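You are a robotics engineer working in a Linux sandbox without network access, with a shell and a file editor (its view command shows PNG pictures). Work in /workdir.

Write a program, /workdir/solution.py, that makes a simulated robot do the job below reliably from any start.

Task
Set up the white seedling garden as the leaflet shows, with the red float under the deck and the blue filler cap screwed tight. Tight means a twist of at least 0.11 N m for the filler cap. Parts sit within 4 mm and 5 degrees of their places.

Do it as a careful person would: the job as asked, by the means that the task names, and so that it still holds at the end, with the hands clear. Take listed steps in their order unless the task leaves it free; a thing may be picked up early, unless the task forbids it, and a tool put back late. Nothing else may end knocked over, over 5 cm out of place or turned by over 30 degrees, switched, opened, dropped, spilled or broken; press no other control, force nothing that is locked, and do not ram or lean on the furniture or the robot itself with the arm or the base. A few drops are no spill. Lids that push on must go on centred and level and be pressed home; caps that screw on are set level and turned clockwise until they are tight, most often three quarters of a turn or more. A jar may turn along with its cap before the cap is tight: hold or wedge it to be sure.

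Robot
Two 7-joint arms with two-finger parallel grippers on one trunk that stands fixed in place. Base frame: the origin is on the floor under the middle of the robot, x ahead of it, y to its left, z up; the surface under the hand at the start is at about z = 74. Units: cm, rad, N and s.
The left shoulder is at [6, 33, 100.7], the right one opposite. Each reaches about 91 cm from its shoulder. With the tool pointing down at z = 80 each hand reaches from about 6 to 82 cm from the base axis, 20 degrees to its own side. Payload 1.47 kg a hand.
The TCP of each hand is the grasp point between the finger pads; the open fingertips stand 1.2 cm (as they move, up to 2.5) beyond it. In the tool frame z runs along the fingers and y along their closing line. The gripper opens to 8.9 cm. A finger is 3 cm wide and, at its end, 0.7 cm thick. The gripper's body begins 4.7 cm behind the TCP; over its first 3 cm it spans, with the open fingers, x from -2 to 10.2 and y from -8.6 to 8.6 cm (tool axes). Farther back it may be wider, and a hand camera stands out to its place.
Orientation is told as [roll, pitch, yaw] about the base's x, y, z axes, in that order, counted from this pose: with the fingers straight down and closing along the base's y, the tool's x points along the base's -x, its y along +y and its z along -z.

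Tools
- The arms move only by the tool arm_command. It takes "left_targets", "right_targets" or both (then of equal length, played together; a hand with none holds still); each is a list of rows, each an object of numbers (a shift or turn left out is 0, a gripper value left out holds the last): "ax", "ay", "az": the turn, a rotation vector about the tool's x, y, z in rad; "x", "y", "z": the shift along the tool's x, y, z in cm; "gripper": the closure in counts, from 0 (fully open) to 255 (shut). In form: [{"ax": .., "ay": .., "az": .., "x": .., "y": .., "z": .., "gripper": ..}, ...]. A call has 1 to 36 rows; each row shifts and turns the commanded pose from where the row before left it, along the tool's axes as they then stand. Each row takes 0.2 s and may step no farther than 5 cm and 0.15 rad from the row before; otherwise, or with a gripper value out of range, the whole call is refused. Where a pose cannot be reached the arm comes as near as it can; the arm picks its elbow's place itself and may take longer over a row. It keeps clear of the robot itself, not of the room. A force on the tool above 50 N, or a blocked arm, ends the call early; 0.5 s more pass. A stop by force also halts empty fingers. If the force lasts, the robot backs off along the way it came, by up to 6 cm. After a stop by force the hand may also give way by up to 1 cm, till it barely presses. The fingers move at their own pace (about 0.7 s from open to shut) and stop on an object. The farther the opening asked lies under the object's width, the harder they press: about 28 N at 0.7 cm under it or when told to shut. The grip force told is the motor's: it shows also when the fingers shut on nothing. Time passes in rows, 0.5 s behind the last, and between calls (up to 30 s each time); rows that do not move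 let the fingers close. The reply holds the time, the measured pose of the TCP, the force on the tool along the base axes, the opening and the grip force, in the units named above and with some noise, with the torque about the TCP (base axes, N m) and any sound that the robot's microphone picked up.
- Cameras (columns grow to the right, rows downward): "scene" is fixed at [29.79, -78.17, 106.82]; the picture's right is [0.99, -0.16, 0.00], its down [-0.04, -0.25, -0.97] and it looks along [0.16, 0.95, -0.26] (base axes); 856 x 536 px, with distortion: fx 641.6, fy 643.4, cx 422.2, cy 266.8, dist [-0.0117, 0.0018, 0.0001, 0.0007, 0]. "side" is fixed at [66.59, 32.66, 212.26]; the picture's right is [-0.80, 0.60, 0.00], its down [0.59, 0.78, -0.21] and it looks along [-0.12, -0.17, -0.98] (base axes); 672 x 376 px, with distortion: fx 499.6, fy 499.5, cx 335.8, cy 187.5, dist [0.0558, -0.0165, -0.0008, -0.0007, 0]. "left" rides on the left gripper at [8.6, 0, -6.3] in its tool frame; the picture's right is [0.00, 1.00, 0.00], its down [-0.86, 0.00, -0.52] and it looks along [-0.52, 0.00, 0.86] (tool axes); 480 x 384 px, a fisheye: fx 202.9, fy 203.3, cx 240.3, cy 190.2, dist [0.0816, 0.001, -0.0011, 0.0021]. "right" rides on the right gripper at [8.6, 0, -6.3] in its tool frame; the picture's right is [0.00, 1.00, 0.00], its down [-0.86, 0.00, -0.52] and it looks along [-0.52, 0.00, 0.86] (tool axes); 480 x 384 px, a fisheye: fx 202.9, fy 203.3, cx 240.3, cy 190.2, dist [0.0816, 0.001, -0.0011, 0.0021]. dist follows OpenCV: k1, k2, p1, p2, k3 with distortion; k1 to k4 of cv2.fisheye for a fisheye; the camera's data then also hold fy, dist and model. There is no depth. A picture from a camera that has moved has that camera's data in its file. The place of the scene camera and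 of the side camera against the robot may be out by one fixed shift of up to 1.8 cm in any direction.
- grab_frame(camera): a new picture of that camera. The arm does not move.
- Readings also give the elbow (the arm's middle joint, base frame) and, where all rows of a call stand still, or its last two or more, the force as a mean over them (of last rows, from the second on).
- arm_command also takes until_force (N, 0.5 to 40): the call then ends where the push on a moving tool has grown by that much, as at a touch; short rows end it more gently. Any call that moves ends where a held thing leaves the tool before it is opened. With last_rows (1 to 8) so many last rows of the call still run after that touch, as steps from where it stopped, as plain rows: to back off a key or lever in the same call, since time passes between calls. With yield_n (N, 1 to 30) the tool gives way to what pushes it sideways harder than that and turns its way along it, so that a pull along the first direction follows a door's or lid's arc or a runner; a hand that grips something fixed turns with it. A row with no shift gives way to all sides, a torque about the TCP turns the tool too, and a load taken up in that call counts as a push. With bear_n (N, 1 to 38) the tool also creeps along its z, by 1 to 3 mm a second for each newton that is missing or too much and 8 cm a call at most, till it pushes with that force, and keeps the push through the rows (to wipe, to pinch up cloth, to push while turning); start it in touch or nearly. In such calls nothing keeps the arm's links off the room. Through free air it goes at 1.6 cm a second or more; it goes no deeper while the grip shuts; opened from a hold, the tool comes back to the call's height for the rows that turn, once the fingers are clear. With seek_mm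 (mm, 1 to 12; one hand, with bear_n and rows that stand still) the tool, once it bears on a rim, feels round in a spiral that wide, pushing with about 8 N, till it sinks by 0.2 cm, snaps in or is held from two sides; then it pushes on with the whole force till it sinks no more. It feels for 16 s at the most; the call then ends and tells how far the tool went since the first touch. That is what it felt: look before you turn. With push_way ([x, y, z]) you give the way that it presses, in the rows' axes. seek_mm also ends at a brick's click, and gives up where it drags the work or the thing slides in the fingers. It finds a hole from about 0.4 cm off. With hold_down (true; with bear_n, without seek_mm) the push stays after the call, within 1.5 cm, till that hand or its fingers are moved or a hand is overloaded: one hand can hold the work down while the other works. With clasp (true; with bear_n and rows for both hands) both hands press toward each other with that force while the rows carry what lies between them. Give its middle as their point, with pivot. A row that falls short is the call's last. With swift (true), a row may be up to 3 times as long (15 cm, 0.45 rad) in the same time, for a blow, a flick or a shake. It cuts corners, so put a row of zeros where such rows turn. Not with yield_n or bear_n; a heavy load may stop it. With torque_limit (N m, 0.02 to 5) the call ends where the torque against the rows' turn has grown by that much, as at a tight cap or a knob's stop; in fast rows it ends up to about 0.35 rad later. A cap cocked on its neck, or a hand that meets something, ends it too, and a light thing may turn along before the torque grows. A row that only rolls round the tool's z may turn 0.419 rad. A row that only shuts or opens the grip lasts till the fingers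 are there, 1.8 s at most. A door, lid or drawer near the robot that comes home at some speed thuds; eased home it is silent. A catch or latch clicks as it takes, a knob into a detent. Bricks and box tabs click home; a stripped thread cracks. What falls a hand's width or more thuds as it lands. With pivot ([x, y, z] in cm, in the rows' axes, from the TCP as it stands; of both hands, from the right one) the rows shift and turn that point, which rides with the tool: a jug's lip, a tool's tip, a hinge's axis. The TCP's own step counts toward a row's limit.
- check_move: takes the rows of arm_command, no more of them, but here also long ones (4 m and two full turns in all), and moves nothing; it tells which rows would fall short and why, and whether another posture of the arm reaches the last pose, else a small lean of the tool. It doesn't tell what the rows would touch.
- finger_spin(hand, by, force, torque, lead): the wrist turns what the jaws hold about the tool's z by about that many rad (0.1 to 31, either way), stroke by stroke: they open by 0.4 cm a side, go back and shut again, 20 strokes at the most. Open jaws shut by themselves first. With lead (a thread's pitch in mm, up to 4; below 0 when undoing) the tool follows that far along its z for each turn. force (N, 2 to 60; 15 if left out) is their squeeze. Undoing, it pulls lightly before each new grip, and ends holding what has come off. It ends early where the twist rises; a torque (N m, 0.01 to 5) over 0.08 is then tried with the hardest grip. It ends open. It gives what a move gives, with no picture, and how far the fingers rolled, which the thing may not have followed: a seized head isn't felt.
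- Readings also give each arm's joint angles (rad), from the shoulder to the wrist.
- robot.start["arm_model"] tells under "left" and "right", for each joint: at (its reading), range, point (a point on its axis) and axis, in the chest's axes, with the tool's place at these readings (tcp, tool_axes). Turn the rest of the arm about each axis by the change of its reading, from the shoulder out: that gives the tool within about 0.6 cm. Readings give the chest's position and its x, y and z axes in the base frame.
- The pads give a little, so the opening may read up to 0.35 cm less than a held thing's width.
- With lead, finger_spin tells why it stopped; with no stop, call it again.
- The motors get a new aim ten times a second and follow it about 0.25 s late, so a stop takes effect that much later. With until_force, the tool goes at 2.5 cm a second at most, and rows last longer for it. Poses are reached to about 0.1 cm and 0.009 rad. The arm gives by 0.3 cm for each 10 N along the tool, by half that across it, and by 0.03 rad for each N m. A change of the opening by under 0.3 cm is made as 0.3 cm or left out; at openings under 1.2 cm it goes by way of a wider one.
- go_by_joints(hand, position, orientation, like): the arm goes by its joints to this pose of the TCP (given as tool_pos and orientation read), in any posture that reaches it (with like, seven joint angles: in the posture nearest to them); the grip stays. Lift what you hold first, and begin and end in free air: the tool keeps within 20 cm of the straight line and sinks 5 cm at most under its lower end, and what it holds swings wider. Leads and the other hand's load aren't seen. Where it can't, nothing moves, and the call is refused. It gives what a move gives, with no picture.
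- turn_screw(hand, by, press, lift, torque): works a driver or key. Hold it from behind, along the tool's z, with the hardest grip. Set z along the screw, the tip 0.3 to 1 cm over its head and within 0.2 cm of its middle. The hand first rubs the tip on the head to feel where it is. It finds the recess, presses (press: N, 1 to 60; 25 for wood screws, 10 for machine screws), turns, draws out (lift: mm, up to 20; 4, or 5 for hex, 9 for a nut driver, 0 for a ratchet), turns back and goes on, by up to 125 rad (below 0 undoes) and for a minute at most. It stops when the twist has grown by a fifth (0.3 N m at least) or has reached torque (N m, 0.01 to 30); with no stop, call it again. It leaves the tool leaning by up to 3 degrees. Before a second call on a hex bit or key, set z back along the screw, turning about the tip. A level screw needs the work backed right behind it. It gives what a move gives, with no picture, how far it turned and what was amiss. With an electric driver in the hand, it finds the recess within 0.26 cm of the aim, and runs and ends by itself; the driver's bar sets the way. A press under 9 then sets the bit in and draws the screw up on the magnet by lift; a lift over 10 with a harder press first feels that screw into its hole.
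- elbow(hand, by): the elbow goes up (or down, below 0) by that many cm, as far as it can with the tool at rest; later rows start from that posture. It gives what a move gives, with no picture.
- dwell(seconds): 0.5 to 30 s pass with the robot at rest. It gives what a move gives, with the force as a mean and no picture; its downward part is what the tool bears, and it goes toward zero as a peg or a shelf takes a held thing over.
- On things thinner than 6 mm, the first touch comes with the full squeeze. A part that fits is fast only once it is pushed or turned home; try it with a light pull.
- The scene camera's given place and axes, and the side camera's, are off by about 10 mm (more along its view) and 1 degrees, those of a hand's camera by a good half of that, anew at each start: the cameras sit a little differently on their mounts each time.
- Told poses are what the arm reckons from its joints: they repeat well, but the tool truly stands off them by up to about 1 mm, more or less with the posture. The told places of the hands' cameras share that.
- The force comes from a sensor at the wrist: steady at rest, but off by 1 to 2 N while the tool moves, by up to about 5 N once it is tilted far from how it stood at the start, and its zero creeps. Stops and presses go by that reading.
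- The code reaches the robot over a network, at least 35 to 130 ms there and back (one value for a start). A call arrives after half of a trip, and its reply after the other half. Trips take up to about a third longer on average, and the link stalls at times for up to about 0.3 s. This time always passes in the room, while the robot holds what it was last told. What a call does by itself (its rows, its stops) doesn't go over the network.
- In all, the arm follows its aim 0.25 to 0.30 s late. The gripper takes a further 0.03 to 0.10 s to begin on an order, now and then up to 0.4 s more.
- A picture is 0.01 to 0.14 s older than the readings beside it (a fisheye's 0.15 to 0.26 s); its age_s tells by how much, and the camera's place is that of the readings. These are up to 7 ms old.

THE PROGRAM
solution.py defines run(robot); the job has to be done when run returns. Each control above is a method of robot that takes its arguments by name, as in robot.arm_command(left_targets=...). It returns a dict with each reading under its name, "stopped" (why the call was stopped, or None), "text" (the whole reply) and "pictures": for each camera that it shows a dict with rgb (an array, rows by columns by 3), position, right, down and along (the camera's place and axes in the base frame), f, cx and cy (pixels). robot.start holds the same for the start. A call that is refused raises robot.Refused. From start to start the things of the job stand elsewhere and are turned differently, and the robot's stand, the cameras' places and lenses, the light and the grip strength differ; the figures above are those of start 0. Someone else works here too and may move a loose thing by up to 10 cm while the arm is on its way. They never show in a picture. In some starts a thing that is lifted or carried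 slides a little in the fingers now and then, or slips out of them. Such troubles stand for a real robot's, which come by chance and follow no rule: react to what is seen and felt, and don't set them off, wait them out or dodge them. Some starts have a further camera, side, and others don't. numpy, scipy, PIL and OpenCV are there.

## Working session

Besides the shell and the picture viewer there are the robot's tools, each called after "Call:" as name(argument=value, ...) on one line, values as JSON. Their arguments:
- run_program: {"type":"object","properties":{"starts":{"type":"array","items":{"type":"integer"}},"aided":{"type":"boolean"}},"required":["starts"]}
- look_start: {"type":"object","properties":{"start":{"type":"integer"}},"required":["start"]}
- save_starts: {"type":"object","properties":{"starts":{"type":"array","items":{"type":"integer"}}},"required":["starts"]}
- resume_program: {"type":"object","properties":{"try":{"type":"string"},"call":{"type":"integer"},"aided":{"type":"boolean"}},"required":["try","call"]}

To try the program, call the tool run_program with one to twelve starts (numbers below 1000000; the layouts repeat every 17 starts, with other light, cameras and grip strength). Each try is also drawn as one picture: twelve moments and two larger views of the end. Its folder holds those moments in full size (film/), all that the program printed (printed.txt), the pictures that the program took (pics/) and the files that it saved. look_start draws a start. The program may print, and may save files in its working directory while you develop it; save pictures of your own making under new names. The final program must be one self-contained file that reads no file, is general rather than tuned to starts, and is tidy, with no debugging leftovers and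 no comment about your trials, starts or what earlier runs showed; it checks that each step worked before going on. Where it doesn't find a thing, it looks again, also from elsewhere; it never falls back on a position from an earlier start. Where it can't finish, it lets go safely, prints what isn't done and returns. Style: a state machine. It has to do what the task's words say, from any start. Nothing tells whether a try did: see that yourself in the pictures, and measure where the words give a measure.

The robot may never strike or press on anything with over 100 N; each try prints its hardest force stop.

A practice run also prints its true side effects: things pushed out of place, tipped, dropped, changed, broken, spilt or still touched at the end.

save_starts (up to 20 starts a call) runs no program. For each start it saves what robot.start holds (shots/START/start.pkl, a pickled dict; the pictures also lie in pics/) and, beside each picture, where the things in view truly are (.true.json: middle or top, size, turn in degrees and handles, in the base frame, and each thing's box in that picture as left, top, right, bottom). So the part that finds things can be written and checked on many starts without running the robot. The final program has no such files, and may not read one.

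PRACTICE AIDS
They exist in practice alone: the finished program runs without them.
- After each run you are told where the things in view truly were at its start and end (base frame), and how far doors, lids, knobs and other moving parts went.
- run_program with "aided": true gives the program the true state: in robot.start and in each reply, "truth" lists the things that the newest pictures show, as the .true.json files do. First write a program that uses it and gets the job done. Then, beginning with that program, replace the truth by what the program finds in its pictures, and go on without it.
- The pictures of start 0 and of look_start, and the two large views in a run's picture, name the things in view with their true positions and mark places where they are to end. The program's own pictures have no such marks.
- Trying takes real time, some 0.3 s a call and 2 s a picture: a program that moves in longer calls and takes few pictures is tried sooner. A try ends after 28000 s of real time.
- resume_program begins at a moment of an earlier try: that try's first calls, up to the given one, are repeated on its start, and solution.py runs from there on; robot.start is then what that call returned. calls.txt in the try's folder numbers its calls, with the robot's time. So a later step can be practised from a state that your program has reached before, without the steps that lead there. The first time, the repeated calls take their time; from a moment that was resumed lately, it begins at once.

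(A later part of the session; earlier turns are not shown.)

```bash
cd /workdir && cat src/f_sight.py src/h_room.py
```

```text
# ---------------------------------------------------------------- seeing

CELL = 0.5
GRID = np.stack(np.meshgrid(np.arange(15, 105, CELL), np.arange(-75, 75, CELL), indexing="ij"), -1)
TABLE_TOP = np.dstack([GRID, np.full(GRID.shape[:2], TABLE)])
DRAWS = np.random.default_rng(0).uniform(-2, 2, (1500, 12))


class Match(namedtuple("Match", "frame hits count crosswise correction spread")):
    """A fitted pose, at which so many hits were found of a count of points that should show.

    crosswise is the share of hits among the points that a shift along the pivot's x would move.
    """

    @property
    def share(self):
        return self.hits / (self.count + 3)

    @property
    def weight(self):
        """What speaks for the pose, less what speaks against it."""
        return self.hits - 0.4 * self.count


def tint(colours):
    red, green, blue = np.moveaxis(np.log(np.maximum(colours, 0) + 6), -1, 0)
    return np.stack([red - green, green - blue, 0.1 * (red + green + blue)], axis=-1)


class View:
    """A picture from a hand's fisheye camera."""

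    def __init__(self, hand, picture):
        self.hand, self.tool = hand, hand.frame
        axes = np.transpose([picture["right"], picture["down"], picture["along"]])
        self.told = pose(picture["position"], turn(turn_of(axes)))
        self.focus = np.array([picture["f"], picture["fy"]])
        self.centre = np.array([picture["cx"], picture["cy"]])
        self.lens = np.r_[picture["dist"][::-1], 1.0]
        self.colours = cv2.GaussianBlur(picture["rgb"].astype(np.float32), (0, 0), 0.6)
        self.free = np.zeros(self.colours.shape[:2], np.uint8)
        cv2.circle(self.free, self.centre.astype(int), 228, 1, -1)
        self.free[:6] = self.free[325:] = 0
        fingers = finger_beads(hand.opening)
        centres = carry(hand.frame, fingers[:, :3])
        sizes = self.focus[0] * (fingers[:, 3] + hand.doubt) / norm(centres - self.camera[:3, 3])
        for pixel, size in zip(self.project(centres), sizes):
            cv2.circle(self.free, pixel.astype(int), int(1.15 * size), 0, -1)

    @property
    def camera(self):
        return self.told @ self.hand.correction

    def carried(self):
        """The same picture as if it had been taken from where the hand is now."""
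        view = copy(self)
        view.told = self.hand.frame @ inverse(self.tool) @ self.told
        return view

    def project(self, points, camera=None):
        camera = self.camera if camera is None else camera
        local = (points - camera[:3, 3]) @ camera[:3, :3]
        angle = np.arctan2(norm(local[..., :2]), local[..., 2])
        bent = angle * np.polyval(self.lens, angle ** 2)
        return self.centre + self.focus * unit(local[..., :2]) * bent[..., None]

    def sample(self, pixels):
        return cv2.remap(self.colours, pixels.astype(np.float32), None, cv2.INTER_CUBIC)

    def shows(self, points, scenery):
        """Which points are in the picture and hidden neither by the hand nor by the scenery."""
        pixels = np.clip(self.project(points), 0, np.subtract(self.free.shape[::-1], 1)).astype(int)
        shown = self.free[pixels[..., 1], pixels[..., 0]] > 0
        if scenery and shown.any():
            shown[shown] = ~scenery.hide(self.camera[:3, 3], points[shown])
        return shown

    def tints(self, points, scenery=None):
        """The tints seen at a table of points, and which of the points show."""
        return tint(self.sample(self.project(points))) - self.hand.wood, self.shows(points, scenery)

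    def plan(self, grid, z, scenery=None):
        return self.tints(np.dstack([grid, np.full(grid.shape[:2], z)]), scenery)

    def wood(self):
        """At which points of the table its wood shows."""
        tints, shown = self.tints(TABLE_TOP)
        return shown & (norm(tints[..., :2]) < 0.17) & (tints[..., 2] > -0.2)

    def edge_profiles(self, points, tangents, outward, looks, reach):
        """Scan across expected edges, in half pixels: their normals, where edges are, how sure."""
        pixels = self.project(points)
        along = unit(self.project(points + 0.01 * tangents) - pixels)
        normals = along[:, ::-1] * (1, -1)
        leaving = np.sum(normals * (self.project(points + 0.01 * outward) - pixels), axis=1)
        normals *= np.where(leaving < 0, -1, 1)[:, None]
        steps = np.arange(-2 * reach - 4, 2 * reach + 5) / 2
        lines = pixels[:, None] + steps[:, None] * normals[:, None]
        profile = sum(self.sample(lines + k * along[:, None]) for k in (-1, 0, 1)) / 3
        contrast = norm(profile[:, 2:] - profile[:, :-2])
        before, peak, after = contrast[:, 2:-4], contrast[:, 3:-3], contrast[:, 4:-2]
        tints = tint(profile) - self.hand.wood
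        unlike = norm(tints - looks[:, None, :3])
        step = looks[:, 3:4] * (unlike[:, 8:] - unlike[:, :-8])
        step += looks[:, 4:] * norm(tints[:, 8:] - tints[:, :-8])
        sure = np.clip(step / 0.08 - 0.3, 0, 1) * np.clip(peak / 4 - 0.3, 0, 1)
        sure *= ((peak >= before) & (peak > after)) * (0.6 + 0.4 * np.tanh(peak / 15))
        places = steps[4:-4] + 0.25 * (before - after) / np.minimum(before - 2 * peak + after, -1e-6)
        return normals, places, sure


def edge_look(colour):
    """An edge's inner colour, how much a step to that colour counts and how much any step does."""
    if colour is None:
        return 0, 0, 0, 0, 0.7
    return *COLOURS[colour], 1, 2.0 * (colour == "clear")


def opaque(solids):
    return Bodies([solid for solid in solids if solid.colour != "clear"] + [block(1, 1, 0, 1)])


def visible_edges(thing, view, scenery, alone):
    """Points, tangents, outward ways and looks of the edges that a view should show."""
    rows = []
    for part in [thing] if alone else [thing] + thing.riders:
        frame = part.frame
        eye = carry(inverse(frame), view.camera[:3, 3])
        for edges in part.kind.edges:
            points, tangents, outward = edges.seen_from(eye)
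            row = np.c_[carry(frame, points), tangents @ frame[:3, :3].T, outward @ frame[:3, :3].T,
                        np.tile(edge_look(edges.colour), (len(points), 1))]
            if part.kind.places == ROUND and not edges.is_painted:
                beyond = 2 * (points + 0.3 * unit(outward)) - eye
                row = row[~opaque(part.kind.solids).hide(eye, beyond)]
            rows.append(row)
    rows = np.vstack(rows)
    return np.hsplit(rows[view.shows(rows[:, :3], scenery)], (3, 6, 9))


def scan(thing, views, others, pivot, spread, widest, alone):
    """Edge profiles in all views, with how each point would shift for each unknown.

    Edges close to the camera get a blur above one, as they magnify the shape's own errors.
    """
    scenery = opaque(others + thing.solids())
    found = []
    for view in views:
        points, *rest = visible_edges(thing, view, scenery, alone)
        if len(points) < 8:
            continue
        normals, places, sure = view.edge_profiles(points, *rest, widest)
        pixels, slopes = view.project(points), []
        for column in spread.T * 0.01:
            moved = carry(pivot @ nudge(column[:6]) @ inverse(pivot), points)
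            shifted = view.project(moved, view.camera @ nudge(column[6:]))
            slopes.append(np.sum((shifted - pixels) * normals, axis=1) / 0.01)
        blur = np.maximum(1, 13 / norm(points - view.camera[:3, 3]))
        found.append((np.transpose(slopes), places, sure, blur[:, None]))
    return [np.vstack(column) for column in zip(*found)]


def vote(slopes, sure):
    """The values of the unknowns, out of many drawn, that bring most points near an edge."""
    some = slice(None, None, 1 + len(slopes) // 400)
    slopes, best = slopes[some], np.zeros(slopes.shape[1])
    for scale, width in ((1.0, 3.0), (0.25, 1.5)):
        heat = ndimage.grey_dilation(sure[some], structure=-0.3 * (np.arange(-6, 7)[None] / width) ** 2)
        heat = np.pad(np.maximum(heat, 0), ((0, 0), (1, 1)))
        draws = np.vstack([best, best + scale * DRAWS[:, :len(best)]])
        index = np.clip(np.rint(2 * draws @ slopes.T) + heat.shape[1] // 2, 0, heat.shape[1] - 1)
        scores = heat[np.arange(len(slopes)), index.astype(int)].mean(axis=1)
        best = draws[np.argmax(scores - 0.004 * np.sum(draws ** 2, axis=1))]
    return best


def credit(thing, views, others):
    """How far the views bear a thing out by its kind's tell, from 0 to 1."""
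    tell, passed = thing.kind.tell, [True] * 2
    for view in views:
        sights = unit(carry(inverse(thing.frame), view.camera[:3, 3]) - tell.points)
        tints, shown = view.tints(carry(thing.frame, tell.points)[None], opaque(others))
        passed.extend(tell.test(tints[0, shown[0] & (np.sum(sights * tell.normals, axis=1) > 0.35)]))
    return np.interp(np.mean(passed), (tell.low, tell.high), (0, 1))


def fit(thing, views, others, spread, pivot=None, alone=False):
    """Fit the edges of a thing, and of its riders, to the views. Nothing is changed.

    spread tells how far the thing may be off: six amounts for shifts and turns in the pivot
    frame, or a matrix whose columns also hold six for the camera's mount. others are solids
    that may hide it.
    """
    if np.ndim(spread) == 1:
        spread = np.eye(12, 6)[:, np.flatnonzero(spread)] * np.extract(spread, spread)
    pivot = thing.frame if pivot is None else pivot
    frame, hand = thing.frame, views[0].hand
    correction, total = hand.correction, np.zeros(spread.shape[1])
    match = Match(frame, 0.0, 0, 0.0, correction, spread)
    for round_ in range(3):
        scanned = scan(thing, views, others, pivot, spread, 4 if round_ else 24, alone)
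        if not scanned:
            break
        slopes, places, sure, blur = scanned
        change = np.zeros_like(total) if round_ else vote(slopes, sure)
        slopes, places = slopes / blur, places / blur
        for width in (2.0, 1.5, 1.0, 0.8):
            misses = places - (slopes @ change)[:, None]
            nearest = np.argmax(sure * np.exp(-0.5 * (misses / (1.5 * width)) ** 2), axis=1)[:, None]
            miss, trust = (np.take_along_axis(a, nearest, 1)[:, 0] for a in (misses, sure))
            weights = trust / (1 + (miss / width) ** 2) ** 2
            firmness = slopes.T @ (slopes * weights[:, None]) + np.eye(len(total))
            change += np.linalg.solve(firmness, slopes.T @ (weights * miss) - total - change)
        total += change
        shift = spread @ total
        thing.frame = pivot @ nudge(shift[:6]) @ inverse(pivot) @ frame
        hand.correction = correction @ nudge(shift[6:])
        hits = np.minimum(trust / 0.5, 1) * np.exp(-0.5 * miss ** 2)
        across = unit(slopes[:, :2])[:, 0] ** 2
        match = Match(thing.frame, hits.sum(), len(hits), (hits @ across + 2) / (across.sum() + 4),
                      hand.correction, spread @ np.linalg.cholesky(np.linalg.inv(firmness)))
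    if thing.kind.tell:
        match = match._replace(hits=match.hits * credit(thing, views, others))
    thing.frame, hand.correction = frame, correction
    return match


def likeness(views, grid, z, colour, scenery):
    """How much each point of a level grid looks like the colour, over all views that show it."""
    total, count = 0.0, 0.3
    for view in views:
        tints, shown = view.plan(grid, z, scenery)
        like = 1 - norm(tints - COLOURS[colour]) / norm(np.array(COLOURS[colour]))
        total, count = total + shown * np.clip(like, 0, 0.7) / 0.7, count + shown
    return (total / count).astype(np.float32)


def spot(thing, views, others, rest, area, yaws=None):
    """Frames at which the colours in the views suggest the thing, resting in the given way."""
    (x0, x1), (y0, y1) = area
    rows, columns = (np.flatnonzero((axis >= low) & (axis <= high)) for axis, low, high
                     in ((GRID[:, 0, 0], x0, x1), (GRID[0, :, 1], y0, y1)))
    grid, scenery = GRID[np.ix_(rows, columns)], Bodies(others) if others else None
    marks = placed(rest, [solid for solid in thing.solids(thing.frame) if solid.colour])
    plans = [likeness(views, grid, mark.frame[2, 3], mark.colour, scenery) for mark in marks]
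    size = int(max(norm(mark.frame[:2, 3]) + norm(mark.half) for mark in marks) / CELL) + 6
    window = np.stack(np.mgrid[-size:size + 1, -size:size + 1], axis=-1) * CELL
    if yaws is None:
        places = thing.kind.places if rest[2, 2] ** 2 > 0.9 else 1
        yaws = np.arange(0, 2 * np.pi / places, 0.3 if size < 16 or places == ROUND else 0.1)
    scores = np.zeros((len(yaws),) + grid.shape[:2], np.float32)
    for score, yaw in zip(scores, yaws):
        for mark, plan in zip(placed(upright(0, 0, 0, yaw), marks), plans):
            gap = Bodies([mark]).distance(np.dstack([window, np.full(window.shape[:2], mark.frame[2, 3])]))
            inside, band = gap < 0.2, (gap > 0.5) & (gap < 2.0)
            kernel = (inside / inside.sum() - band / band.sum()) / len(marks)
            score += cv2.filter2D(plan, -1, kernel, borderType=cv2.BORDER_REFLECT)
    near = (np.count_nonzero(yaws < yaws[0] + 1.2), 7, 7)
    peaks = np.argwhere((scores == ndimage.maximum_filter(scores, near, mode="wrap")) & (scores > 0.08))
    peaks = peaks[np.argsort(-scores[tuple(peaks.T)])][:200]
    return [(upright(*grid[i, j], 0, yaws[k]) @ rest, scores[k, i, j]) for k, i, j in peaks]


class Hull:
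    """The space about a point that all views show in a kind's colour."""

    def __init__(self, kind, views, others, centre):
        marks = [solid for solid in kind.solids if solid.colour]
        cube = np.array(list(product(np.linspace(-0.85, 0.85, 5), repeat=3)))
        self.points = np.vstack([
            carry(mark.frame, (cube * mark.half)[norm(cube[:, :2] * mark.half[:2]) < mark.radius][::2])
            for mark in marks if mark.colour == marks[0].colour])
        self.size, self.vivid = norm(self.points.std(axis=0)), norm(COLOURS[marks[0].colour][:2]) > 0.6
        self.cell = (norm(np.ptp(self.points, axis=0)) + 8) / 40
        self.corner = np.r_[centre[:2] - 20 * self.cell, TABLE]
        grid, scenery = self.corner[:2] + self.cell * np.stack(np.mgrid[:41, :41], axis=-1), opaque(others)
        self.values = np.dstack([likeness(views, grid, z, marks[0].colour, scenery) ** 2
                                 for z in TABLE + np.arange(0, 16, self.cell)])

    def fill(self, frames):
        """How well things at the frames lie within it."""
        cells = (carry(frames, self.points) - self.corner) / self.cell
        return ndimage.map_coordinates(self.values, np.moveaxis(cells, -1, 0), order=1).mean(axis=-1)

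    def admits(self, thing):
        """Whether a thing lies within it and, unless its colour is dull, accounts for most of it."""
        fill = self.fill(thing.frame)
        points = self.corner + self.cell * np.argwhere(self.values >= 0.7 * fill)
        surplus = np.mean(Bodies(thing.solids()).distance(points) > 1.2)
        return fill > 0.12 and (surplus < 0.38 or not self.vivid)

    def guesses(self, count):
< truncated lines 294-323 >
...e doubt."""
    return np.array([doubt, doubt, 0, 0, 0, 0.06 * doubt])


def loose(kind, doubt):
    """The spread, in its own axes, of a thing that may be off in every way."""
    swing = doubt / max(norm(beads(kind.solids)[:, :3].std(axis=0)), 2) / 2
    return np.array([doubt, doubt, doubt, swing, swing, swing * (kind.places < ROUND)])


def with_mount(shift, share=1.0):
    """The spread of a standing thing's place together with that of a camera's mount."""
    return np.diag([shift, shift, 0, 0, 0, 0.06 * shift] + [0.4 * share] * 3
                   + [0.01 * share] * 3)[:, [0, 1, 5, 6, 7, 8, 9, 10, 11]]


def likest_turn(kind, yaw):
    """The nearest turn about its z after which a thing of the kind looks the same."""
    return yaw - wrap(yaw, 2 * np.pi / kind.places) * (kind.places < ROUND)


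def is_at(thing, frame, within=0.6):
    """Whether the thing has the given place, or one that looks the same."""
    alike = likest_turn(thing.kind, yaw_of(inverse(frame) @ thing.frame))
    moved = carry(frame @ upright(0, 0, 0, alike) @ inverse(thing.frame), thing.outline)
    return norm(moved - thing.outline).max() < within


def fit_from(frames, thing, views, others, spread, pivot=None):
    """The best match of a thing that is fitted from each of the frames. Nothing is changed."""
    believed, matches = thing.frame, []
    for thing.frame in frames:
        about = pose(thing.middle, thing.frame[:3, :3]) if pivot is None else pivot
        matches.append(fit(thing, views, others, spread, about))
    thing.frame = believed
    return max(matches, key=lambda match: match.weight)


class Room:
    """The robot, its latest readings and the things that it has found or misses."""

    def __init__(self, robot):
        self.robot, self.readings = robot, robot.start
        self.left, self.right = self.hands = [Hand(self, side) for side in HANDS]
        self.things, self.placed, self.missing, self.unknown = [], {}, {}, UNSURVEYED
        self.tank = self.top = self.strangers = self.bare = None
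        views = [View(hand, robot.start["pictures"][hand.side]) for hand in self.hands]
        for view in views:
            tints, shown = view.plan(GRID[50:130:2, 50:240:2], TABLE)
            wooden = shown & (norm(tints[..., :2] - (0.27, 0.38)) < 0.2)
            view.hand.wood = np.median(tints[wooden], axis=0)
        self.first_views = views
        self.find_table(views[:1])

    def call(self, control, **arguments):
        """Use one of the robot's controls; tells why it was stopped, if it was."""
        self.readings = getattr(self.robot, control)(**arguments)
        return self.readings["stopped"]

    def seat_of(self, step):
        return self.placed[step.base].frame @ step.seat if step.base else step.seat

    def scenery(self, but=()):
        """The solids of all known things but the given ones."""
        return [solid for thing in self.things if thing not in but
                for solid in placed(thing.frame, thing.kind.solids)]

    def obstacles(self, hand, but=(), later=False, floor=TABLE):
        """All that a hand and its load must keep clear of, now or once the other is at rest."""
        room = [block(400, 400, 0, TABLE), block(200, 300, 0, floor, x=115),
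                block(400, 100, 0, 300, y=self.wall + 50), *self.unknown]
        for thing, haunts in self.missing.items():
            more = 10 * bool(thing.riders)
            room += [solid._replace(half=solid.half + (more, more, 0), radius=solid.radius + more)
                     for frame in haunts for solid in placed(frame, thing.solids(thing.frame))]
        other = hand.other.solids(hand.other.home if later else hand.other.joints)
        return Bodies(room + other + self.scenery([*but, *hand.riders]))

    def is_free(self, thing, margin):
        """Whether the thing's core keeps so far from all other things.

        A part that has gone astray isn't taken for something that has been there all along.
        """
        if self.missing.get(thing):
            cells = (thing.outline[:, :2] - GRID[0, 0]) / CELL
            if np.mean(ndimage.map_coordinates(self.strangers, cells.T, order=0)) > 0.3:
                return False
        others = Bodies(self.scenery(thing.group()) + [block(1, 1, 0, 1)])
        return others.distance(beads(thing.solids())[:, :3]).min() > margin

    def find_table(self, views):
        """Find the table top's extent, where the wood's colour ends; the wall is at its left."""
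        evidence = sum(view.wood() - 0.4 * view.shows(TABLE_TOP, None) for view in views)
        left = 200 + np.argmax(np.cumsum(evidence[60:120, 200:].sum(axis=0)))
        depth = np.cumsum(evidence[:, left - 40:left - 4].sum(axis=1))
        front, back = np.argmin(depth[:80]), np.argmax(depth)
        self.top = np.array([GRID[[front, back], 0, 0], GRID[0, [0, left], 1]])

    def map_strangers(self, views):
        """Note where things not of the job lie, and how far each point is from them and the edge."""
        parts = Bodies(self.scenery([thing for thing in self.things if thing.root().kind is STAND]))
        wooden = sum(view.wood() - 0.35 * view.shows(TABLE_TOP, parts) for view in views) > 0
        inside = np.all((GRID > self.top[:, 0]) & (GRID < self.top[:, 1]), axis=-1)
        self.strangers = inside & ~wooden & (parts.distance(TABLE_TOP) > 3)
        self.bare = ndimage.distance_transform_edt(inside & ~self.strangers, CELL)

    def free_spots(self, part, radius):
        """A few points of the table that have this much room for the part, the handiest first."""
        points = TABLE_TOP[::4, ::4]
        known = Bodies(self.scenery([part])).distance(points + UP)
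        spare = np.minimum(self.bare[::4, ::4] - 2, known) - radius
        merit = np.minimum(spare, 7) - 0.1 * norm(points[..., :2] - (45, 0))
        peaks = (merit == ndimage.maximum_filter(merit, 5)) & (spare > 1)
        return points[peaks][np.argsort(-merit[peaks])][:5]

    @property
    def wall(self):
        return self.top[1, 1] + WALL_BEHIND_EDGE

    def floors(self):
        """The heights and areas of the places that a part may lie on: the table and the tank."""
        floors = [(TABLE, self.top + (2, -2))]
        if self.tank in self.things:
            covered = any(rider.kind is DECK for rider in self.tank.riders)
            reach = np.abs(self.tank.frame[:2, :2]) @ (15, 5.5)
            floors.append((TABLE + (LEDGE + PLATE if covered else FLOOR),
                           self.tank.frame[:2, 3:] + np.outer(reach, (-1, 1))))
        return floors

    def look(self, point, distance, bearings=(-1, 0, 1), slant=0.55, ahead=None):
        """Pictures of a point from several sides, by the nearest free hand that can take them."""
        views = []
        hands = sorted(self.hands, key=lambda hand: norm(hand.frame[:3, 3] - point))
        for farther, hand in product((0, 12), hands):
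            if len(views) < 2 and not hand.riders:
                if not hand.other.riders:
                    hand.other.rest()
                middle = np.arctan2(*(point - hand.arm.shoulder)[1::-1]) if ahead is None else ahead
                views += hand.look_round(point, distance + farther, middle + np.array(bearings), slant)
        return views

    # Measuring what is where it should be

    def refit(self, thing, views, doubt):
        """Measure where a thing is, first with what it stands on; what isn't there is missed."""
        root = thing.root()
        for each, spread in [(root, standing(doubt))] + [(thing, standing(0.1))] * (thing is not root):
            others, pivot = self.scenery(each.group()), upright(*each.middle, yaw_of(each.frame))
            match = fit(each, views, others, spread, pivot, alone=each is not root)
            if match.share > FOUND:
                each.frame = match.frame
            latest = fit(each, views[-1:], others, standing(0.05), pivot)
            if min(latest.share, latest.crosswise) < each.kind.least.stayed and latest.count > 20:
                self.miss(each)
                raise Setback(f"the {each.name} isn't where it was")

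    def is_seated(self, part, views):
        """Whether the views show the part at its seat rather than anywhere near it."""
        others, pivot = self.scenery(part.group()), pose(part.middle, part.frame[:3, :3])
        seated, best = (fit(part, views, others, loose(part.kind, doubt), pivot, alone=True)
                        for doubt in (0.06, 0.5))
        share = max(seated.share, best.share * is_at(part, best.frame))
        return share > max(part.kind.least.seated, best.share - 0.15)

    def orient(self, thing, views, spread):
        """Settle which way round a nearly symmetrical thing stands."""
        frames = thing.frame, thing.frame @ upright(0, 0, 0, np.pi)
        thing.frame = fit_from(frames, thing, views, self.scenery([thing]), spread).frame

    def calibrate(self, hand, deck, views, deck_doubt, mount_doubt=1.0):
        """Find how the hand's camera truly sits, from views of the deck from several sides."""
        views = [view for view in views if view.hand is hand]
        spread = with_mount(deck_doubt, mount_doubt)
        for batch in [[view] for view in views] + [views]:
            if batch is views:
                spread = with_mount(0.1, 0.3)
            match = fit(deck, batch, self.scenery([deck]), spread)
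            if match.share > 0.6:
                deck.frame, hand.correction, spread = match.frame, match.correction, match.spread
        if match.share < 0.6:
            raise Setback(f"the {hand.side} camera's pictures of the deck don't agree")
        hand.doubt = 0.2

    # Finding what isn't

    def miss(self, thing, *haunts):
        """Take a thing out of the room, and note the frames at which it may yet be."""
        thing.mount(None)
        self.things = [other for other in self.things if other not in thing.group()]
        self.missing[thing] = haunts or [thing.frame]

    def take_stock(self, views):
        """Miss the loose parts that the views should show and don't."""
        for thing in self.things:
            if thing.kind.grips and not thing.base:
                match = fit(thing, views, self.scenery([thing]), standing(0.2), pose(thing.middle))
                if match.count > 60 and match.share < FAINT:
                    self.miss(thing)

    def find(self, thing, views, area, rest=STANDING, yaws=None, tries=5):
        """Matches at the places where a thing like this one seems to rest, the likeliest first."""
        others, believed, found = self.scenery(thing.group()), thing.frame, []
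        doubt = 0.5 if thing.kind.places == ROUND else 1.0
        turns = thing.kind.places < ROUND or rest[2, 2] ** 2 < 0.9
        spread = np.array([doubt, doubt, 0, 0, 0, 0.08 * turns])
        for thing.frame, score in spot(thing, views, others, rest, area, yaws):
            if tries and self.is_free(thing, -0.05):
                match, tries = fit(thing, views, others, spread, pose(thing.middle)), tries - 1
                if match.share > FOUND and match.hits > 20:
                    found.append((match.share * score ** 0.3, match))
        thing.frame = believed
        return [match for _, match in sorted(found, key=lambda pair: -pair[0])]

    def add(self, make, views, count=1, area=None, **options):
        """Find so many things of a sort standing on the table; tells those that weren't found."""
        wanted = [make() for _ in range(count)]
        area = self.top + (2, -2) if area is None else area
        for match in self.find(make(), views, area, tries=6 + 2 * count, **options):
            if wanted:
                wanted[0].frame = match.frame
                if self.is_free(wanted[0], 0.2):
                    self.things += wanted.pop(0).group()
        return wanted

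    def pin_down(self, thing, views):
        """Measure how a thing lies about where it is thought to be; tells whether it is there."""
        kind, others = thing.kind, self.scenery(thing.group())
        hull = Hull(kind, views, others, thing.middle) if kind.pinches else None
        starts = [thing.frame, *hull.guesses(12)] if hull else [thing.frame]
        free = fit_from(starts, thing, views, others, loose(kind, 0.4))
        centre, rests = carry(inverse(thing.frame), thing.middle), []
        for thing.frame in thing.frame, free.frame:
            floor = min((floor for floor, _ in self.floors()), key=lambda floor: abs(floor - thing.floor))
            for lean in {0, *kind.leans}:
                step = 0.52 if 0 < lean < INVERTED else 7 if kind.places == ROUND else np.pi
                for yaw in yaw_of(thing.frame) + np.arange(0, 6, step):
                    frame = upright(0, 0, 0, yaw) @ resting(kind, lean, floor)
                    rests.append(pose((*(thing.middle - carry(frame, centre))[:2], 0)) @ frame)
        level = fit_from(rests, thing, views, others, np.array([0.6, 0.6, 0, 0, 0, 0.13]), pose(thing.middle))
        match = free if free.weight > level.weight + 0.08 * level.count else level
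        roll = np.arctan2(-match.frame[2, 1], -match.frame[2, 0]) * (match is free)
        thing.frame = match.frame @ upright(0, 0, 0, likest_turn(kind, roll))
        return match.share > kind.least.found + (0 if not hull or hull.admits(thing) else 0.22)

    def refind(self, thing, views, tried):
        """Look for a missing thing in the views, and make sure of it from close by.

        tried lists the points at which it has been looked for in vain.
        """
        others = self.scenery(thing.group())
        matches = [fit_from([frame, raised(frame, 1.2)], thing, views, others, loose(thing.kind, 0.6))
                   for frame in self.missing[thing]]
        propped = []
        for (floor, area), lean in product(self.floors(), {0, *thing.kind.leans}):
            rest = resting(thing.kind, lean, floor)
            matches += self.find(thing, views, area, rest, tries=25)
            propped += spot(thing, views, others, raised(rest, 1.5), area)[:3] if thing.kind.pinches else []
        guesses = [(match.weight, match.frame) for match in matches if match.share > FOUND]
        guesses += [(20 * score, frame) for frame, score in propped if score > 0.3]
        most = len(tried) + 2
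        for _, thing.frame in sorted(guesses, key=lambda pair: -pair[0]):
            untried = all(norm(thing.middle - point) > 3 for point in tried)
            if len(tried) < most and untried and self.is_free(thing, -0.65):
                tried.append(thing.middle)
                close = self.look(thing.middle, 42 if thing.riders else 22)
                there = self.pin_down(thing, close + views[-3:])
                stayed = any(norm((thing.frame - frame)[:3, 3]) < 2 for frame in self.missing[thing])
                if there and (stayed or self.is_free(thing, -0.3)):
                    del self.missing[thing]
                    self.things += thing.group()
                    return
```

```bash
cd /workdir && tail -22 src/f_sight.py && head -16 src/h_room.py && cat src/j_job.py
```

```text
    def admits(self, thing):
        """Whether a thing lies within it and, unless its colour is dull, accounts for most of it."""
        fill = self.fill(thing.frame)
        points = self.corner + self.cell * np.argwhere(self.values >= 0.7 * fill)
        surplus = np.mean(Bodies(thing.solids()).distance(points) > 1.2)
        return fill > 0.12 and (surplus < 0.38 or not self.vivid)

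    def guesses(self, count):
        """Frames, turned in any way, that fill it best: the ends of many climbs by random steps."""
        core = ndimage.gaussian_filter(self.values, self.size / 2 / self.cell)
        best = pose(self.corner + self.cell * np.array(np.unravel_index(core.argmax(), core.shape)))
        chance, middle = np.random.default_rng(0), pose(self.points.mean(axis=0))
        for shift, swing in ((0.3, 3), (0.3, 0.4), (0.2, 0.3), (0.1, 0.15), (0.05, 0.07), (0.02, 0.03)):
            draws = chance.normal(size=(40 * 80, 6)) * (np.arange(40 * 80) % 80 > 0)[:, None]
            steps = np.tile(np.eye(4), (len(draws), 1, 1))
            steps[:, :3, :3] = Rotation.from_rotvec(swing * draws[:, 3:]).as_matrix()
            steps[:, :3, 3] = shift * self.size * draws[:, :3]
            frames = best[..., None, :, :] @ steps.reshape(40, 80, 4, 4)
            best = frames[np.arange(40), self.fill(frames @ inverse(middle)).argmax(axis=1)]
        best = best @ inverse(middle)
        return best[np.argsort(-self.fill(best))[:count]]


# ---------------------------------------------------------------- the room as it is known

WALL_BEHIND_EDGE = 3.0
STANDING = pose((0, 0, TABLE))
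FOUND, FAINT = 0.4, 0.3
# How far a part may be off in the fingers: if it has kept its place, if it is long, if it has slid.
HELD = np.array([0.06, 0.04, 0.06, 0.003, 0.006, 0.003])
HELD_LONG = np.array([0.08, 0.06, 0.15, 0.015, 0.03, 0.006])
SLID = np.array([0.5, 0.0, 0.5, 0.0, 0.11, 0.0])
# Room kept free for tall things until they have been found.
UNSURVEYED = [block(200, 300, 0, TABLE + 20, x=125), block(200, 300, 0, TABLE + 28, x=168)]


def standing(doubt):


# ---------------------------------------------------------------- the state machine

TOUCH, TIGHT, LEEWAY = 4.0, 0.2, 0.25
MOST_SETBACKS, MOST_STROKES = 7, 40
# The cap would lift the deck, unless it is first turned back so far past where it was set on.
UNHOOK = 0.25
# Where to aim in turn, against the seat, when a part lands on a rim.
FEEL = ((0, 0), (0.15, 0), (-0.15, 0), (0, 0.15), (0, -0.15), (0.3, 0), (-0.3, 0))
# Shifts along the tool's x and z, and turns about its y, by which a part may have slid.
SMALL_SLIDES = list(product((-1.2, 0, 1.2), (-1.2, 0, 1.2), (0,)))
LONG_SLIDES = [(x, 0, 0) for x in (-9, -7, -5, -3, 3, 5, 7, 9)]
ALL_SLIDES = list(product((-1.6, 0, 1.6), (-4.5, -3, -1.5, 0, 1.5), (-0.8, -0.4, 0, 0.4, 0.8)))


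class Job:
    """Each state is a method that returns the next state; a Setback leads to recover."""

    def __init__(self, robot):
        self.room = Room(robot)
        self.mirages, self.setbacks, self.record = [], 0, 0
        self.step = self.part = self.plan = self.origin = self.held = self.heading = None
        self.targets, self.views, self.misses, self.strokes, self.usual_share = [], [], 0, 0, 1.0

    def run(self, state):
        while state:
            try:
                state = state()
            except (Setback, self.room.robot.Refused) as trouble:
                print(f"Setback: {trouble}")
                self.setbacks += 1
                state = self.recover if self.setbacks < MOST_SETBACKS else self.finish

    @property
    def hand(self):
        return self.plan.hand

    @property
    def destination(self):
        return self.room.seat_of(self.step)

    @property
    def blind(self):
        """Whether the held part hides its base from the hand's camera, or that looks too flat."""
        return self.step.long or self.plan.hold[2, :3] @ CAMERA_SIGHT > -0.4

    def open_steps(self):
        """The steps that are still to do, stage by stage."""
        stages = ([step for step in stage if step.name not in self.room.placed] for stage in STAGES)
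        return [stage for stage in stages if stage]

    def lookouts(self):
        """Points over the table, on each hand's side, that show all of it between them."""
        return [np.array([x, y, TABLE]) for x in (58, 72, 46) for y in (-22, 24)]

    # Finding the parts

    def survey(self):
        """Find all things on the table, and how the hands' cameras sit."""
        room = self.room
        room.things, room.unknown, views = [], UNSURVEYED, list(room.first_views)
        for hand, point in zip((room.right, room.left), self.lookouts()[2 * (self.setbacks % 3):]):
            views += hand.look_round(point, 44, (0, hand.arm.sign * np.pi / 2, np.pi))
            hand.rest()
        deck, tank = Thing(DECK), Thing(TANK)
        for deck.frame, _ in spot(deck, views, [], STANDING, room.top)[:1]:
            room.orient(deck, views[2:3], with_mount(1.0))
        room.things.append(deck)
        room.calibrate(room.right, deck, views, 1.0)
        room.calibrate(room.left, deck, views, 0.1)
        room.find_table([view for view in views if view.hand is room.left])
        if room.add(lambda: Thing(BAR), views) + room.add(lambda: tank, views) + room.add(loaded_rack, views):
            raise Setback("the tank, the lamp bar or the rack isn't to be seen")
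        room.orient(tank, views, standing(0.3))
        behind = (tank.frame[0, 3] + 5, room.top[0, 1] - 10), room.top[1]
        room.add(leaflet, views, 2, behind, yaws=np.arange(-1.8, -1.3, 0.05))
        room.unknown = []
        for hand in room.hands:
            close = hand.look_round(deck.frame[:3, 3], 22, np.arange(4) * np.pi / 2)
            hand.rest()
            room.calibrate(hand, deck, close, 0.1, 0.3)
            views += close
        for kind, count in ((FLOAT, 1), (CAP, 1), (CUP, 3), (PLUG, 3), (DOME, 3)):
            room.missing.update((part, []) for part in room.add(lambda: Thing(kind), views, count))
        room.map_strangers(views)
        room.tank = room.placed["tank"] = tank
        self.setbacks = 0
        return self.choose

    def search(self):
        """Look for what is missing: first round where it was last known, then all over."""
        room, views, tried = self.room, [], {}
        last = [np.r_[thing.middle[:2], TABLE] for thing, haunts in room.missing.items() if haunts]
        for point, distance in chain(product(last[:1], [34]), product(self.lookouts(), [44])):
            views = views[-3:] + room.look(point, distance)
            if views:
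                room.take_stock(views)
                for thing in list(room.missing):
                    room.refind(thing, views, tried.setdefault(thing, list(self.mirages)))
            if not room.missing:
                return self.examine if self.plan and self.hand.riders else self.choose
        print(f"The {next(iter(room.missing)).name} is nowhere to be seen.")
        return self.finish

    # Taking a part to its seat

    def choose(self):
        """Take up the next open step, with the part last handled or the one with farthest to go."""
        room = self.room
        if room.missing:
            return self.search
        if not self.open_steps():
            return self.finish
        options = [(step, part) for step in self.open_steps()[0] for part in room.things
                   if part.kind is step.kind and part not in room.placed.values()]
        for step, part in options:
            if step.kind is not CAP and is_at(part, room.seat_of(step)):
                part.mount(room.placed[step.base], step.seat)
                room.placed[step.name] = part
                return self.choose
        options.sort(key=lambda option: -norm((room.seat_of(option[0]) - option[1].frame)[:3, 3]))
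        strays = [option for option in options if option[1] is self.part]
        others = [option for option in options if option[1] is not self.part]
        for plan in filter(None, chain(plans_for(room, strays), plans_for(room, others))):
            self.plan, self.part, self.step = plan._replace(leeway=LEEWAY), plan.part, plan.step
            return self.approach
        _, part = (strays + others)[0]
        print(f"No hand has a way to take the {part.name} from where it seems to be.")
        self.mirages.append(part.middle)
        room.miss(part)
        return self.reconsider()

    def approach(self):
        """Bring the open hand over the part, and see whether it is still there."""
        room, hand, part = self.room, self.hand, self.part
        hand.other.rest()
        if self.plan.slide is None and self.step.base and self.blind:
            seat = self.destination
            views = hand.look_round(seat[:3, 3], 20, yaw_of(seat) + np.array([0, np.pi]))
            room.refit(room.tank, views or room.look(seat[:3, 3], 26), 0.5)
        way = way_to_part(self.plan, room.obstacles(hand, [part]))
        if np.isinf(way.cost):
            return self.reconsider()
        part.frame = way.frame
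        hand.set_opening(self.plan.grip.opening)
        hand.travel(way.joints)
        self.views = [hand.picture()]
        room.refit(part, self.views, 0.5)
        return self.grasp if self.plan.slide is None else self.draw

    def grasp(self):
        """Reach in with another look on the way, close the fingers and lift the part."""
        room, hand, part = self.room, self.hand, self.part
        grip, hold = self.plan.grip, self.plan.hold
        hand.shift(raised(part.frame @ hold, 7.5))
        for height in (3.5, 0):
            if hand.shift(raised(part.frame @ hold, height), until_force=TOUCH):
                raise Setback(f"the hand met something on its way to the {part.name}")
            self.views.append(hand.picture())
            room.refit(part, self.views, 0.1)
        hand.shift(part.frame @ hold)
        if part.lies_flat:
            hand.shift(raised(hand.frame, -0.5), step=0.1, until_force=2)
            hand.shift(raised(hand.frame, 0.1))
        hand.set_opening(0)
        if abs(hand.opening - grip.width + 0.15) > 0.45:
            raise Setback(f"the fingers didn't close on the {part.name}")
        self.origin, self.misses, self.usual_share = part.frame, 0, 1.0
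        self.targets = [self.step, *places_aside(room, part), aside(part.kind, part.frame)]
        part.mount(hand)
        part.local = pose((0, -carry(part.local, grip.point)[1], 0)) @ part.local
        if part.kind is CAP and self.step.base and is_at(part, raised(self.destination, 0.35)):
            return self.tighten
        if hand.shift(raised(hand.frame, PICK_RISE), step=2.5) or not hand.grips:
            raise Setback(f"the {part.name} didn't come along")
        return self.carry

    def carry(self):
        """Bring the part over the first of its targets that it can reach as it is held."""
        room, hand = self.room, self.hand
        self.held = self.part.local
        for target in self.targets:
            for drop in np.arange(target.drop, max(target.drop, target.fall) + 0.1, 0.7):
                self.step = target._replace(drop=drop)
                plan = self.plan._replace(step=self.step, hold=inverse(self.held))
                way = way_to_seat(plan, room.obstacles(hand))
                if np.isfinite(way.cost):
                    self.heading = pose(rotation=self.destination[:3, :3].T @ way.frame[:3, :3])
                    with suppress(Unreachable):
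                        hand.travel(way.joints)
                        return self.aim if target.base else self.put_down
        raise Setback(f"there is no way to put the {self.part.name} anywhere")

    def goal(self, height):
        """The tool's pose that holds the part so high over its seat."""
        seat = self.destination @ pose((*FEEL[self.misses % len(FEEL)], 0)) @ self.heading
        return raised(seat, height) @ inverse(self.part.local)

    def height(self):
        """How far the held part is above where the fingers should bring it."""
        return (self.part.frame - self.destination)[2, 3] - self.step.drop

    def fit_load(self, views, others, slides):
        """The matches of the held part where it is thought to be, and where it may have slid."""
        hand, part = self.hand, self.part
        held, slides = (HELD_LONG, slides + LONG_SLIDES) if part.kind in (DECK, BAR) else (HELD, slides)
        kept = fit(part, views, others, held, hand.frame)
        if min(kept.share, kept.crosswise) > 0.75:
            return kept, kept
        frames = [hand.frame @ nudge((x, 0, z, 0, swing, 0)) @ part.local for x, z, swing in slides]
        return kept, fit_from(frames, part, views, others, np.maximum(SLID, held), hand.frame)

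    def aim(self):
        """Measure the seat, and the part in the fingers, and line them up."""
        room, hand, part, step = self.room, self.hand, self.part, self.step
        views = []
        for doubt in (0.5, 0.1):
            views.append(hand.picture())
            part.local = self.held
            if not hand.grips:
                raise Setback(f"the {part.name} isn't in the hand")
            kept, slid = self.fit_load([view.carried() for view in views], [], SMALL_SLIDES)
            least = min(self.usual_share - 0.15, max(0.45, slid.share - 0.22))
            if kept.share < least or not is_at(part, kept.frame, 1.3):
                self.usual_share = kept.share
                raise Setback(f"the {part.name} seems to have slid in the fingers")
            if kept.share > (0.55 if step.long else 0.7):
                part.frame = kept.frame
            if not self.blind:
                room.refit(room.tank, views, doubt)
            if hand.shift(self.goal(max(step.lead, step.drop) + 0.7), until_force=TOUCH):
                raise Setback(f"the {part.name} met something over its seat")
        return self.seat

    def seat(self):
        """Lower the part into its seat; if it stays on a rim, aim anew, a little to one side."""
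        hand, step = self.hand, self.step
        hand.shift(self.goal(step.drop - 0.4 * bool(step.push)), step=0.2, until_force=TOUCH)
        if step.push:
            seek = {"seek_mm": step.seek} if step.seek and self.height() > step.play else {}
            hand.press(step.push, **seek)
            hand.ease()
        if not hand.grips:
            raise Setback(f"the {step.name} slipped out")
        if abs(self.height()) < step.play:
            self.strokes = 0
            return self.tighten if step.kind is CAP else self.release
        if step.kind is CAP:
            hand.swing(self.part.middle, UNHOOK, 0.09)
        hand.shift(raised(hand.frame, step.lead + 2.5 - step.drop - self.height()), step=0.5)
        self.misses += 1
        if self.misses == len(FEEL):
            raise Setback(f"the {step.name} doesn't go in")
        return self.examine if self.misses == (1 if step.seek else 3) else self.aim

    def tighten(self):
        """Turn the cap clockwise, stroke by stroke, bearing down so that the tank stays put."""
        room, hand, cap = self.room, self.hand, self.part
        grip, hold = self.plan.grip, self.plan.hold
        centre = self.destination[:3, 3] + 0.15 * UP
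        obstacles = room.obstacles(hand, room.tank.group())
        for self.strokes in range(self.strokes + 1, self.strokes + MOST_STROKES):
            slack, first = hand.twist(centre), hand.frame
            angle = hand.swing_room(centre, -1, hand.beads(), obstacles) + 0.3
            if angle < 0 and hand.swing(centre, angle, 0.09, torque_limit=0.15, **hand.bearing(6)):
                for _ in range(7):
                    hand.swing(centre, -0.06, 0.03, **hand.bearing(6))
                    if hand.twist(centre) - slack > TIGHT:
                        hand.ease()
                        if self.strokes > 1:
                            return self.release
                        hand.swing(centre, yaw_of(first @ inverse(hand.frame)) % (2 * np.pi) + UNHOOK, 0.09)
                        raise Setback("the cap is cocked on its neck")
            hand.ease()
            hand.set_opening(grip.width + RELEASE_ROOM)
            hand.shift(upright(*centre, yaw_of(cap.frame)) @ hold)
            hand.swing(centre, hand.swing_room(centre, 1, hand.beads(), obstacles), 0.14)
            hand.shift(upright(*centre, yaw_of(cap.frame)) @ hold)
            hand.set_opening(0)
            cap.local = inverse(hold)
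            if not hand.grips:
                break
        self.let_go()
        raise Setback("the cap doesn't get tight")

    def let_go(self):
        hand = self.hand
        hand.set_opening(self.plan.grip.width + RELEASE_ROOM)
        self.part.mount(None)
        hand.shift(raised(hand.frame, 7), step=2)

    def release(self):
        self.let_go()
        self.part.mount(self.room.placed[self.step.base], self.step.seat)
        return self.check

    def check(self):
        """See that the part has its seat; at a stage's end, that all in sight still have theirs.

        The domes get their last check before the lamp bar shades them.
        """
        room, part, kind = self.room, self.part, self.step.kind
        views, stage_done = [self.hand.picture()], len(self.open_steps()[0]) == 1
        room.placed[self.step.name] = part
        room.refit(room.tank, views, 0.4)
        if stage_done or not room.is_seated(part, views):
            tall = kind in (POST, BAR)
            views += room.look(room.tank.middle + 4 * UP, 30 if tall else 24,
                               (-0.6, 0.6), 0.55 if kind is FLOAT else 0.8,
                               wrap(yaw_of(room.tank.frame) + np.pi / 2, np.pi))
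            room.refit(room.tank, views, 0.1)
            kinds = [FLOAT, *MARKERS, POST, DOME if kind is POST else BAR] if tall else [kind]
            for name, other in list(room.placed.items()):
                if other.kind in kinds and not room.is_seated(other, views):
                    room.miss(room.placed.pop(name))
        if room.missing:
            raise Setback(f"the {next(iter(room.missing)).name} isn't in its seat")
        if len(room.placed) > self.record:
            self.record, self.setbacks, self.mirages = len(room.placed), 0, []
        return self.choose

    # Mending what went wrong

    def examine(self):
        """Have the other hand's camera tell how the part sits in the fingers."""
        room, hand, part = self.room, self.hand, self.part
        own = hand.picture()
        views = room.look(part.middle, 24, (-1.2, -0.4, 0.4, 1.2), 1.0)
        hand.other.rest()
        others = room.scenery([part]) + hand.solids(hand.joints)
        kept, slid = self.fit_load([own] + views, others, ALL_SLIDES)
        if not hand.grips:
            raise Setback(f"the {part.name} isn't in the hand")
        if slid.share > max(1.1 * kept.share, FOUND):
            part.frame = slid.frame
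            self.usual_share = fit(part, [own], [], HELD, hand.frame).share
        elif kept.share > FOUND:
            part.frame = kept.frame
        if views and self.blind:
            room.refit(room.tank, views, 0.3)
        return self.carry

    def draw(self):
        """Press on a part that the fingers can't get round, and slide it into the open."""
        hand, part, plan = self.hand, self.part, self.plan
        hand.shift(raised(part.frame @ plan.hold, 2), until_force=TOUCH)
        if not hand.shift(raised(part.frame @ plan.hold, -2), step=0.2, until_force=TOUCH):
            raise Setback(f"the fingers didn't come down on the {part.name}")
        start = hand.frame
        hand.shift(pose(plan.slide) @ start, step=0.4, **hand.bearing(8))
        part.frame = pose((hand.frame - start)[:3, 3] * (1, 1, 0)) @ part.frame
        hand.shift(raised(hand.frame, PICK_RISE))
        self.room.refit(part, [hand.picture()], 0.8)
        return self.reconsider()

    def reconsider(self):
        """Choose anew after a move that brought no part to its seat."""
        self.setbacks += 1
        return self.choose if self.setbacks < MOST_SETBACKS else self.finish

    def put_down(self):
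        """Set the part on the table, and see how it comes to rest."""
        hand = self.hand
        self.misses = 0
        hand.shift(self.goal(self.step.drop + 3))
        hand.shift(self.goal(self.step.drop - 1), step=0.3, until_force=TOUCH)
        hand.ease()
        self.let_go()
        self.room.miss(self.part)
        return self.reconsider()

    def recover(self):
        """Get the hand clear. A held part is carried on, or put down; any other is looked for."""
        room, part = self.room, self.part
        if not room.tank:
            return self.survey
        if self.plan and self.hand.riders and self.hand.grips:
            self.hand.shift(raised(self.hand.frame, 3), until_force=8)
            if room.missing:
                return self.search
            if self.misses >= len(FEEL) or self.setbacks > 2:
                self.targets = [target for target in self.targets if not target.base] or self.targets
            return self.examine
        if self.plan and part not in room.placed.values():
            if self.hand.opening < self.plan.grip.width + 0.3:
                self.hand.set_opening(self.plan.grip.width + RELEASE_ROOM)
            if self.hand.frame[2, 3] < part.middle[2] + 8:
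                self.hand.shift(raised(self.hand.frame, 8), until_force=8)
            if self.hand.riders:
                room.miss(part, self.origin, self.destination)
            elif part in room.things:
                room.miss(part)
        return self.choose

    def finish(self):
        """Leave the hands empty and clear, and tell what isn't done."""
        troubles = (Setback, self.room.robot.Refused)
        for hand in self.room.hands:
            with suppress(*troubles):
                if hand.riders:
                    hand.shift(raised(hand.frame, TABLE - self.part.floor), step=0.5, until_force=TOUCH)
                    self.let_go()
        for hand in sorted(self.room.hands, key=lambda hand: -hand.frame[0, 3]):
            with suppress(*troubles):
                hand.rest()
        left = [step.name for stage in self.open_steps() for step in stage]
        print("Not done: " + ", ".join(left) if left else "The garden is set up.")


def run(robot):
    job = Job(robot)
    job.run(job.survey)
```

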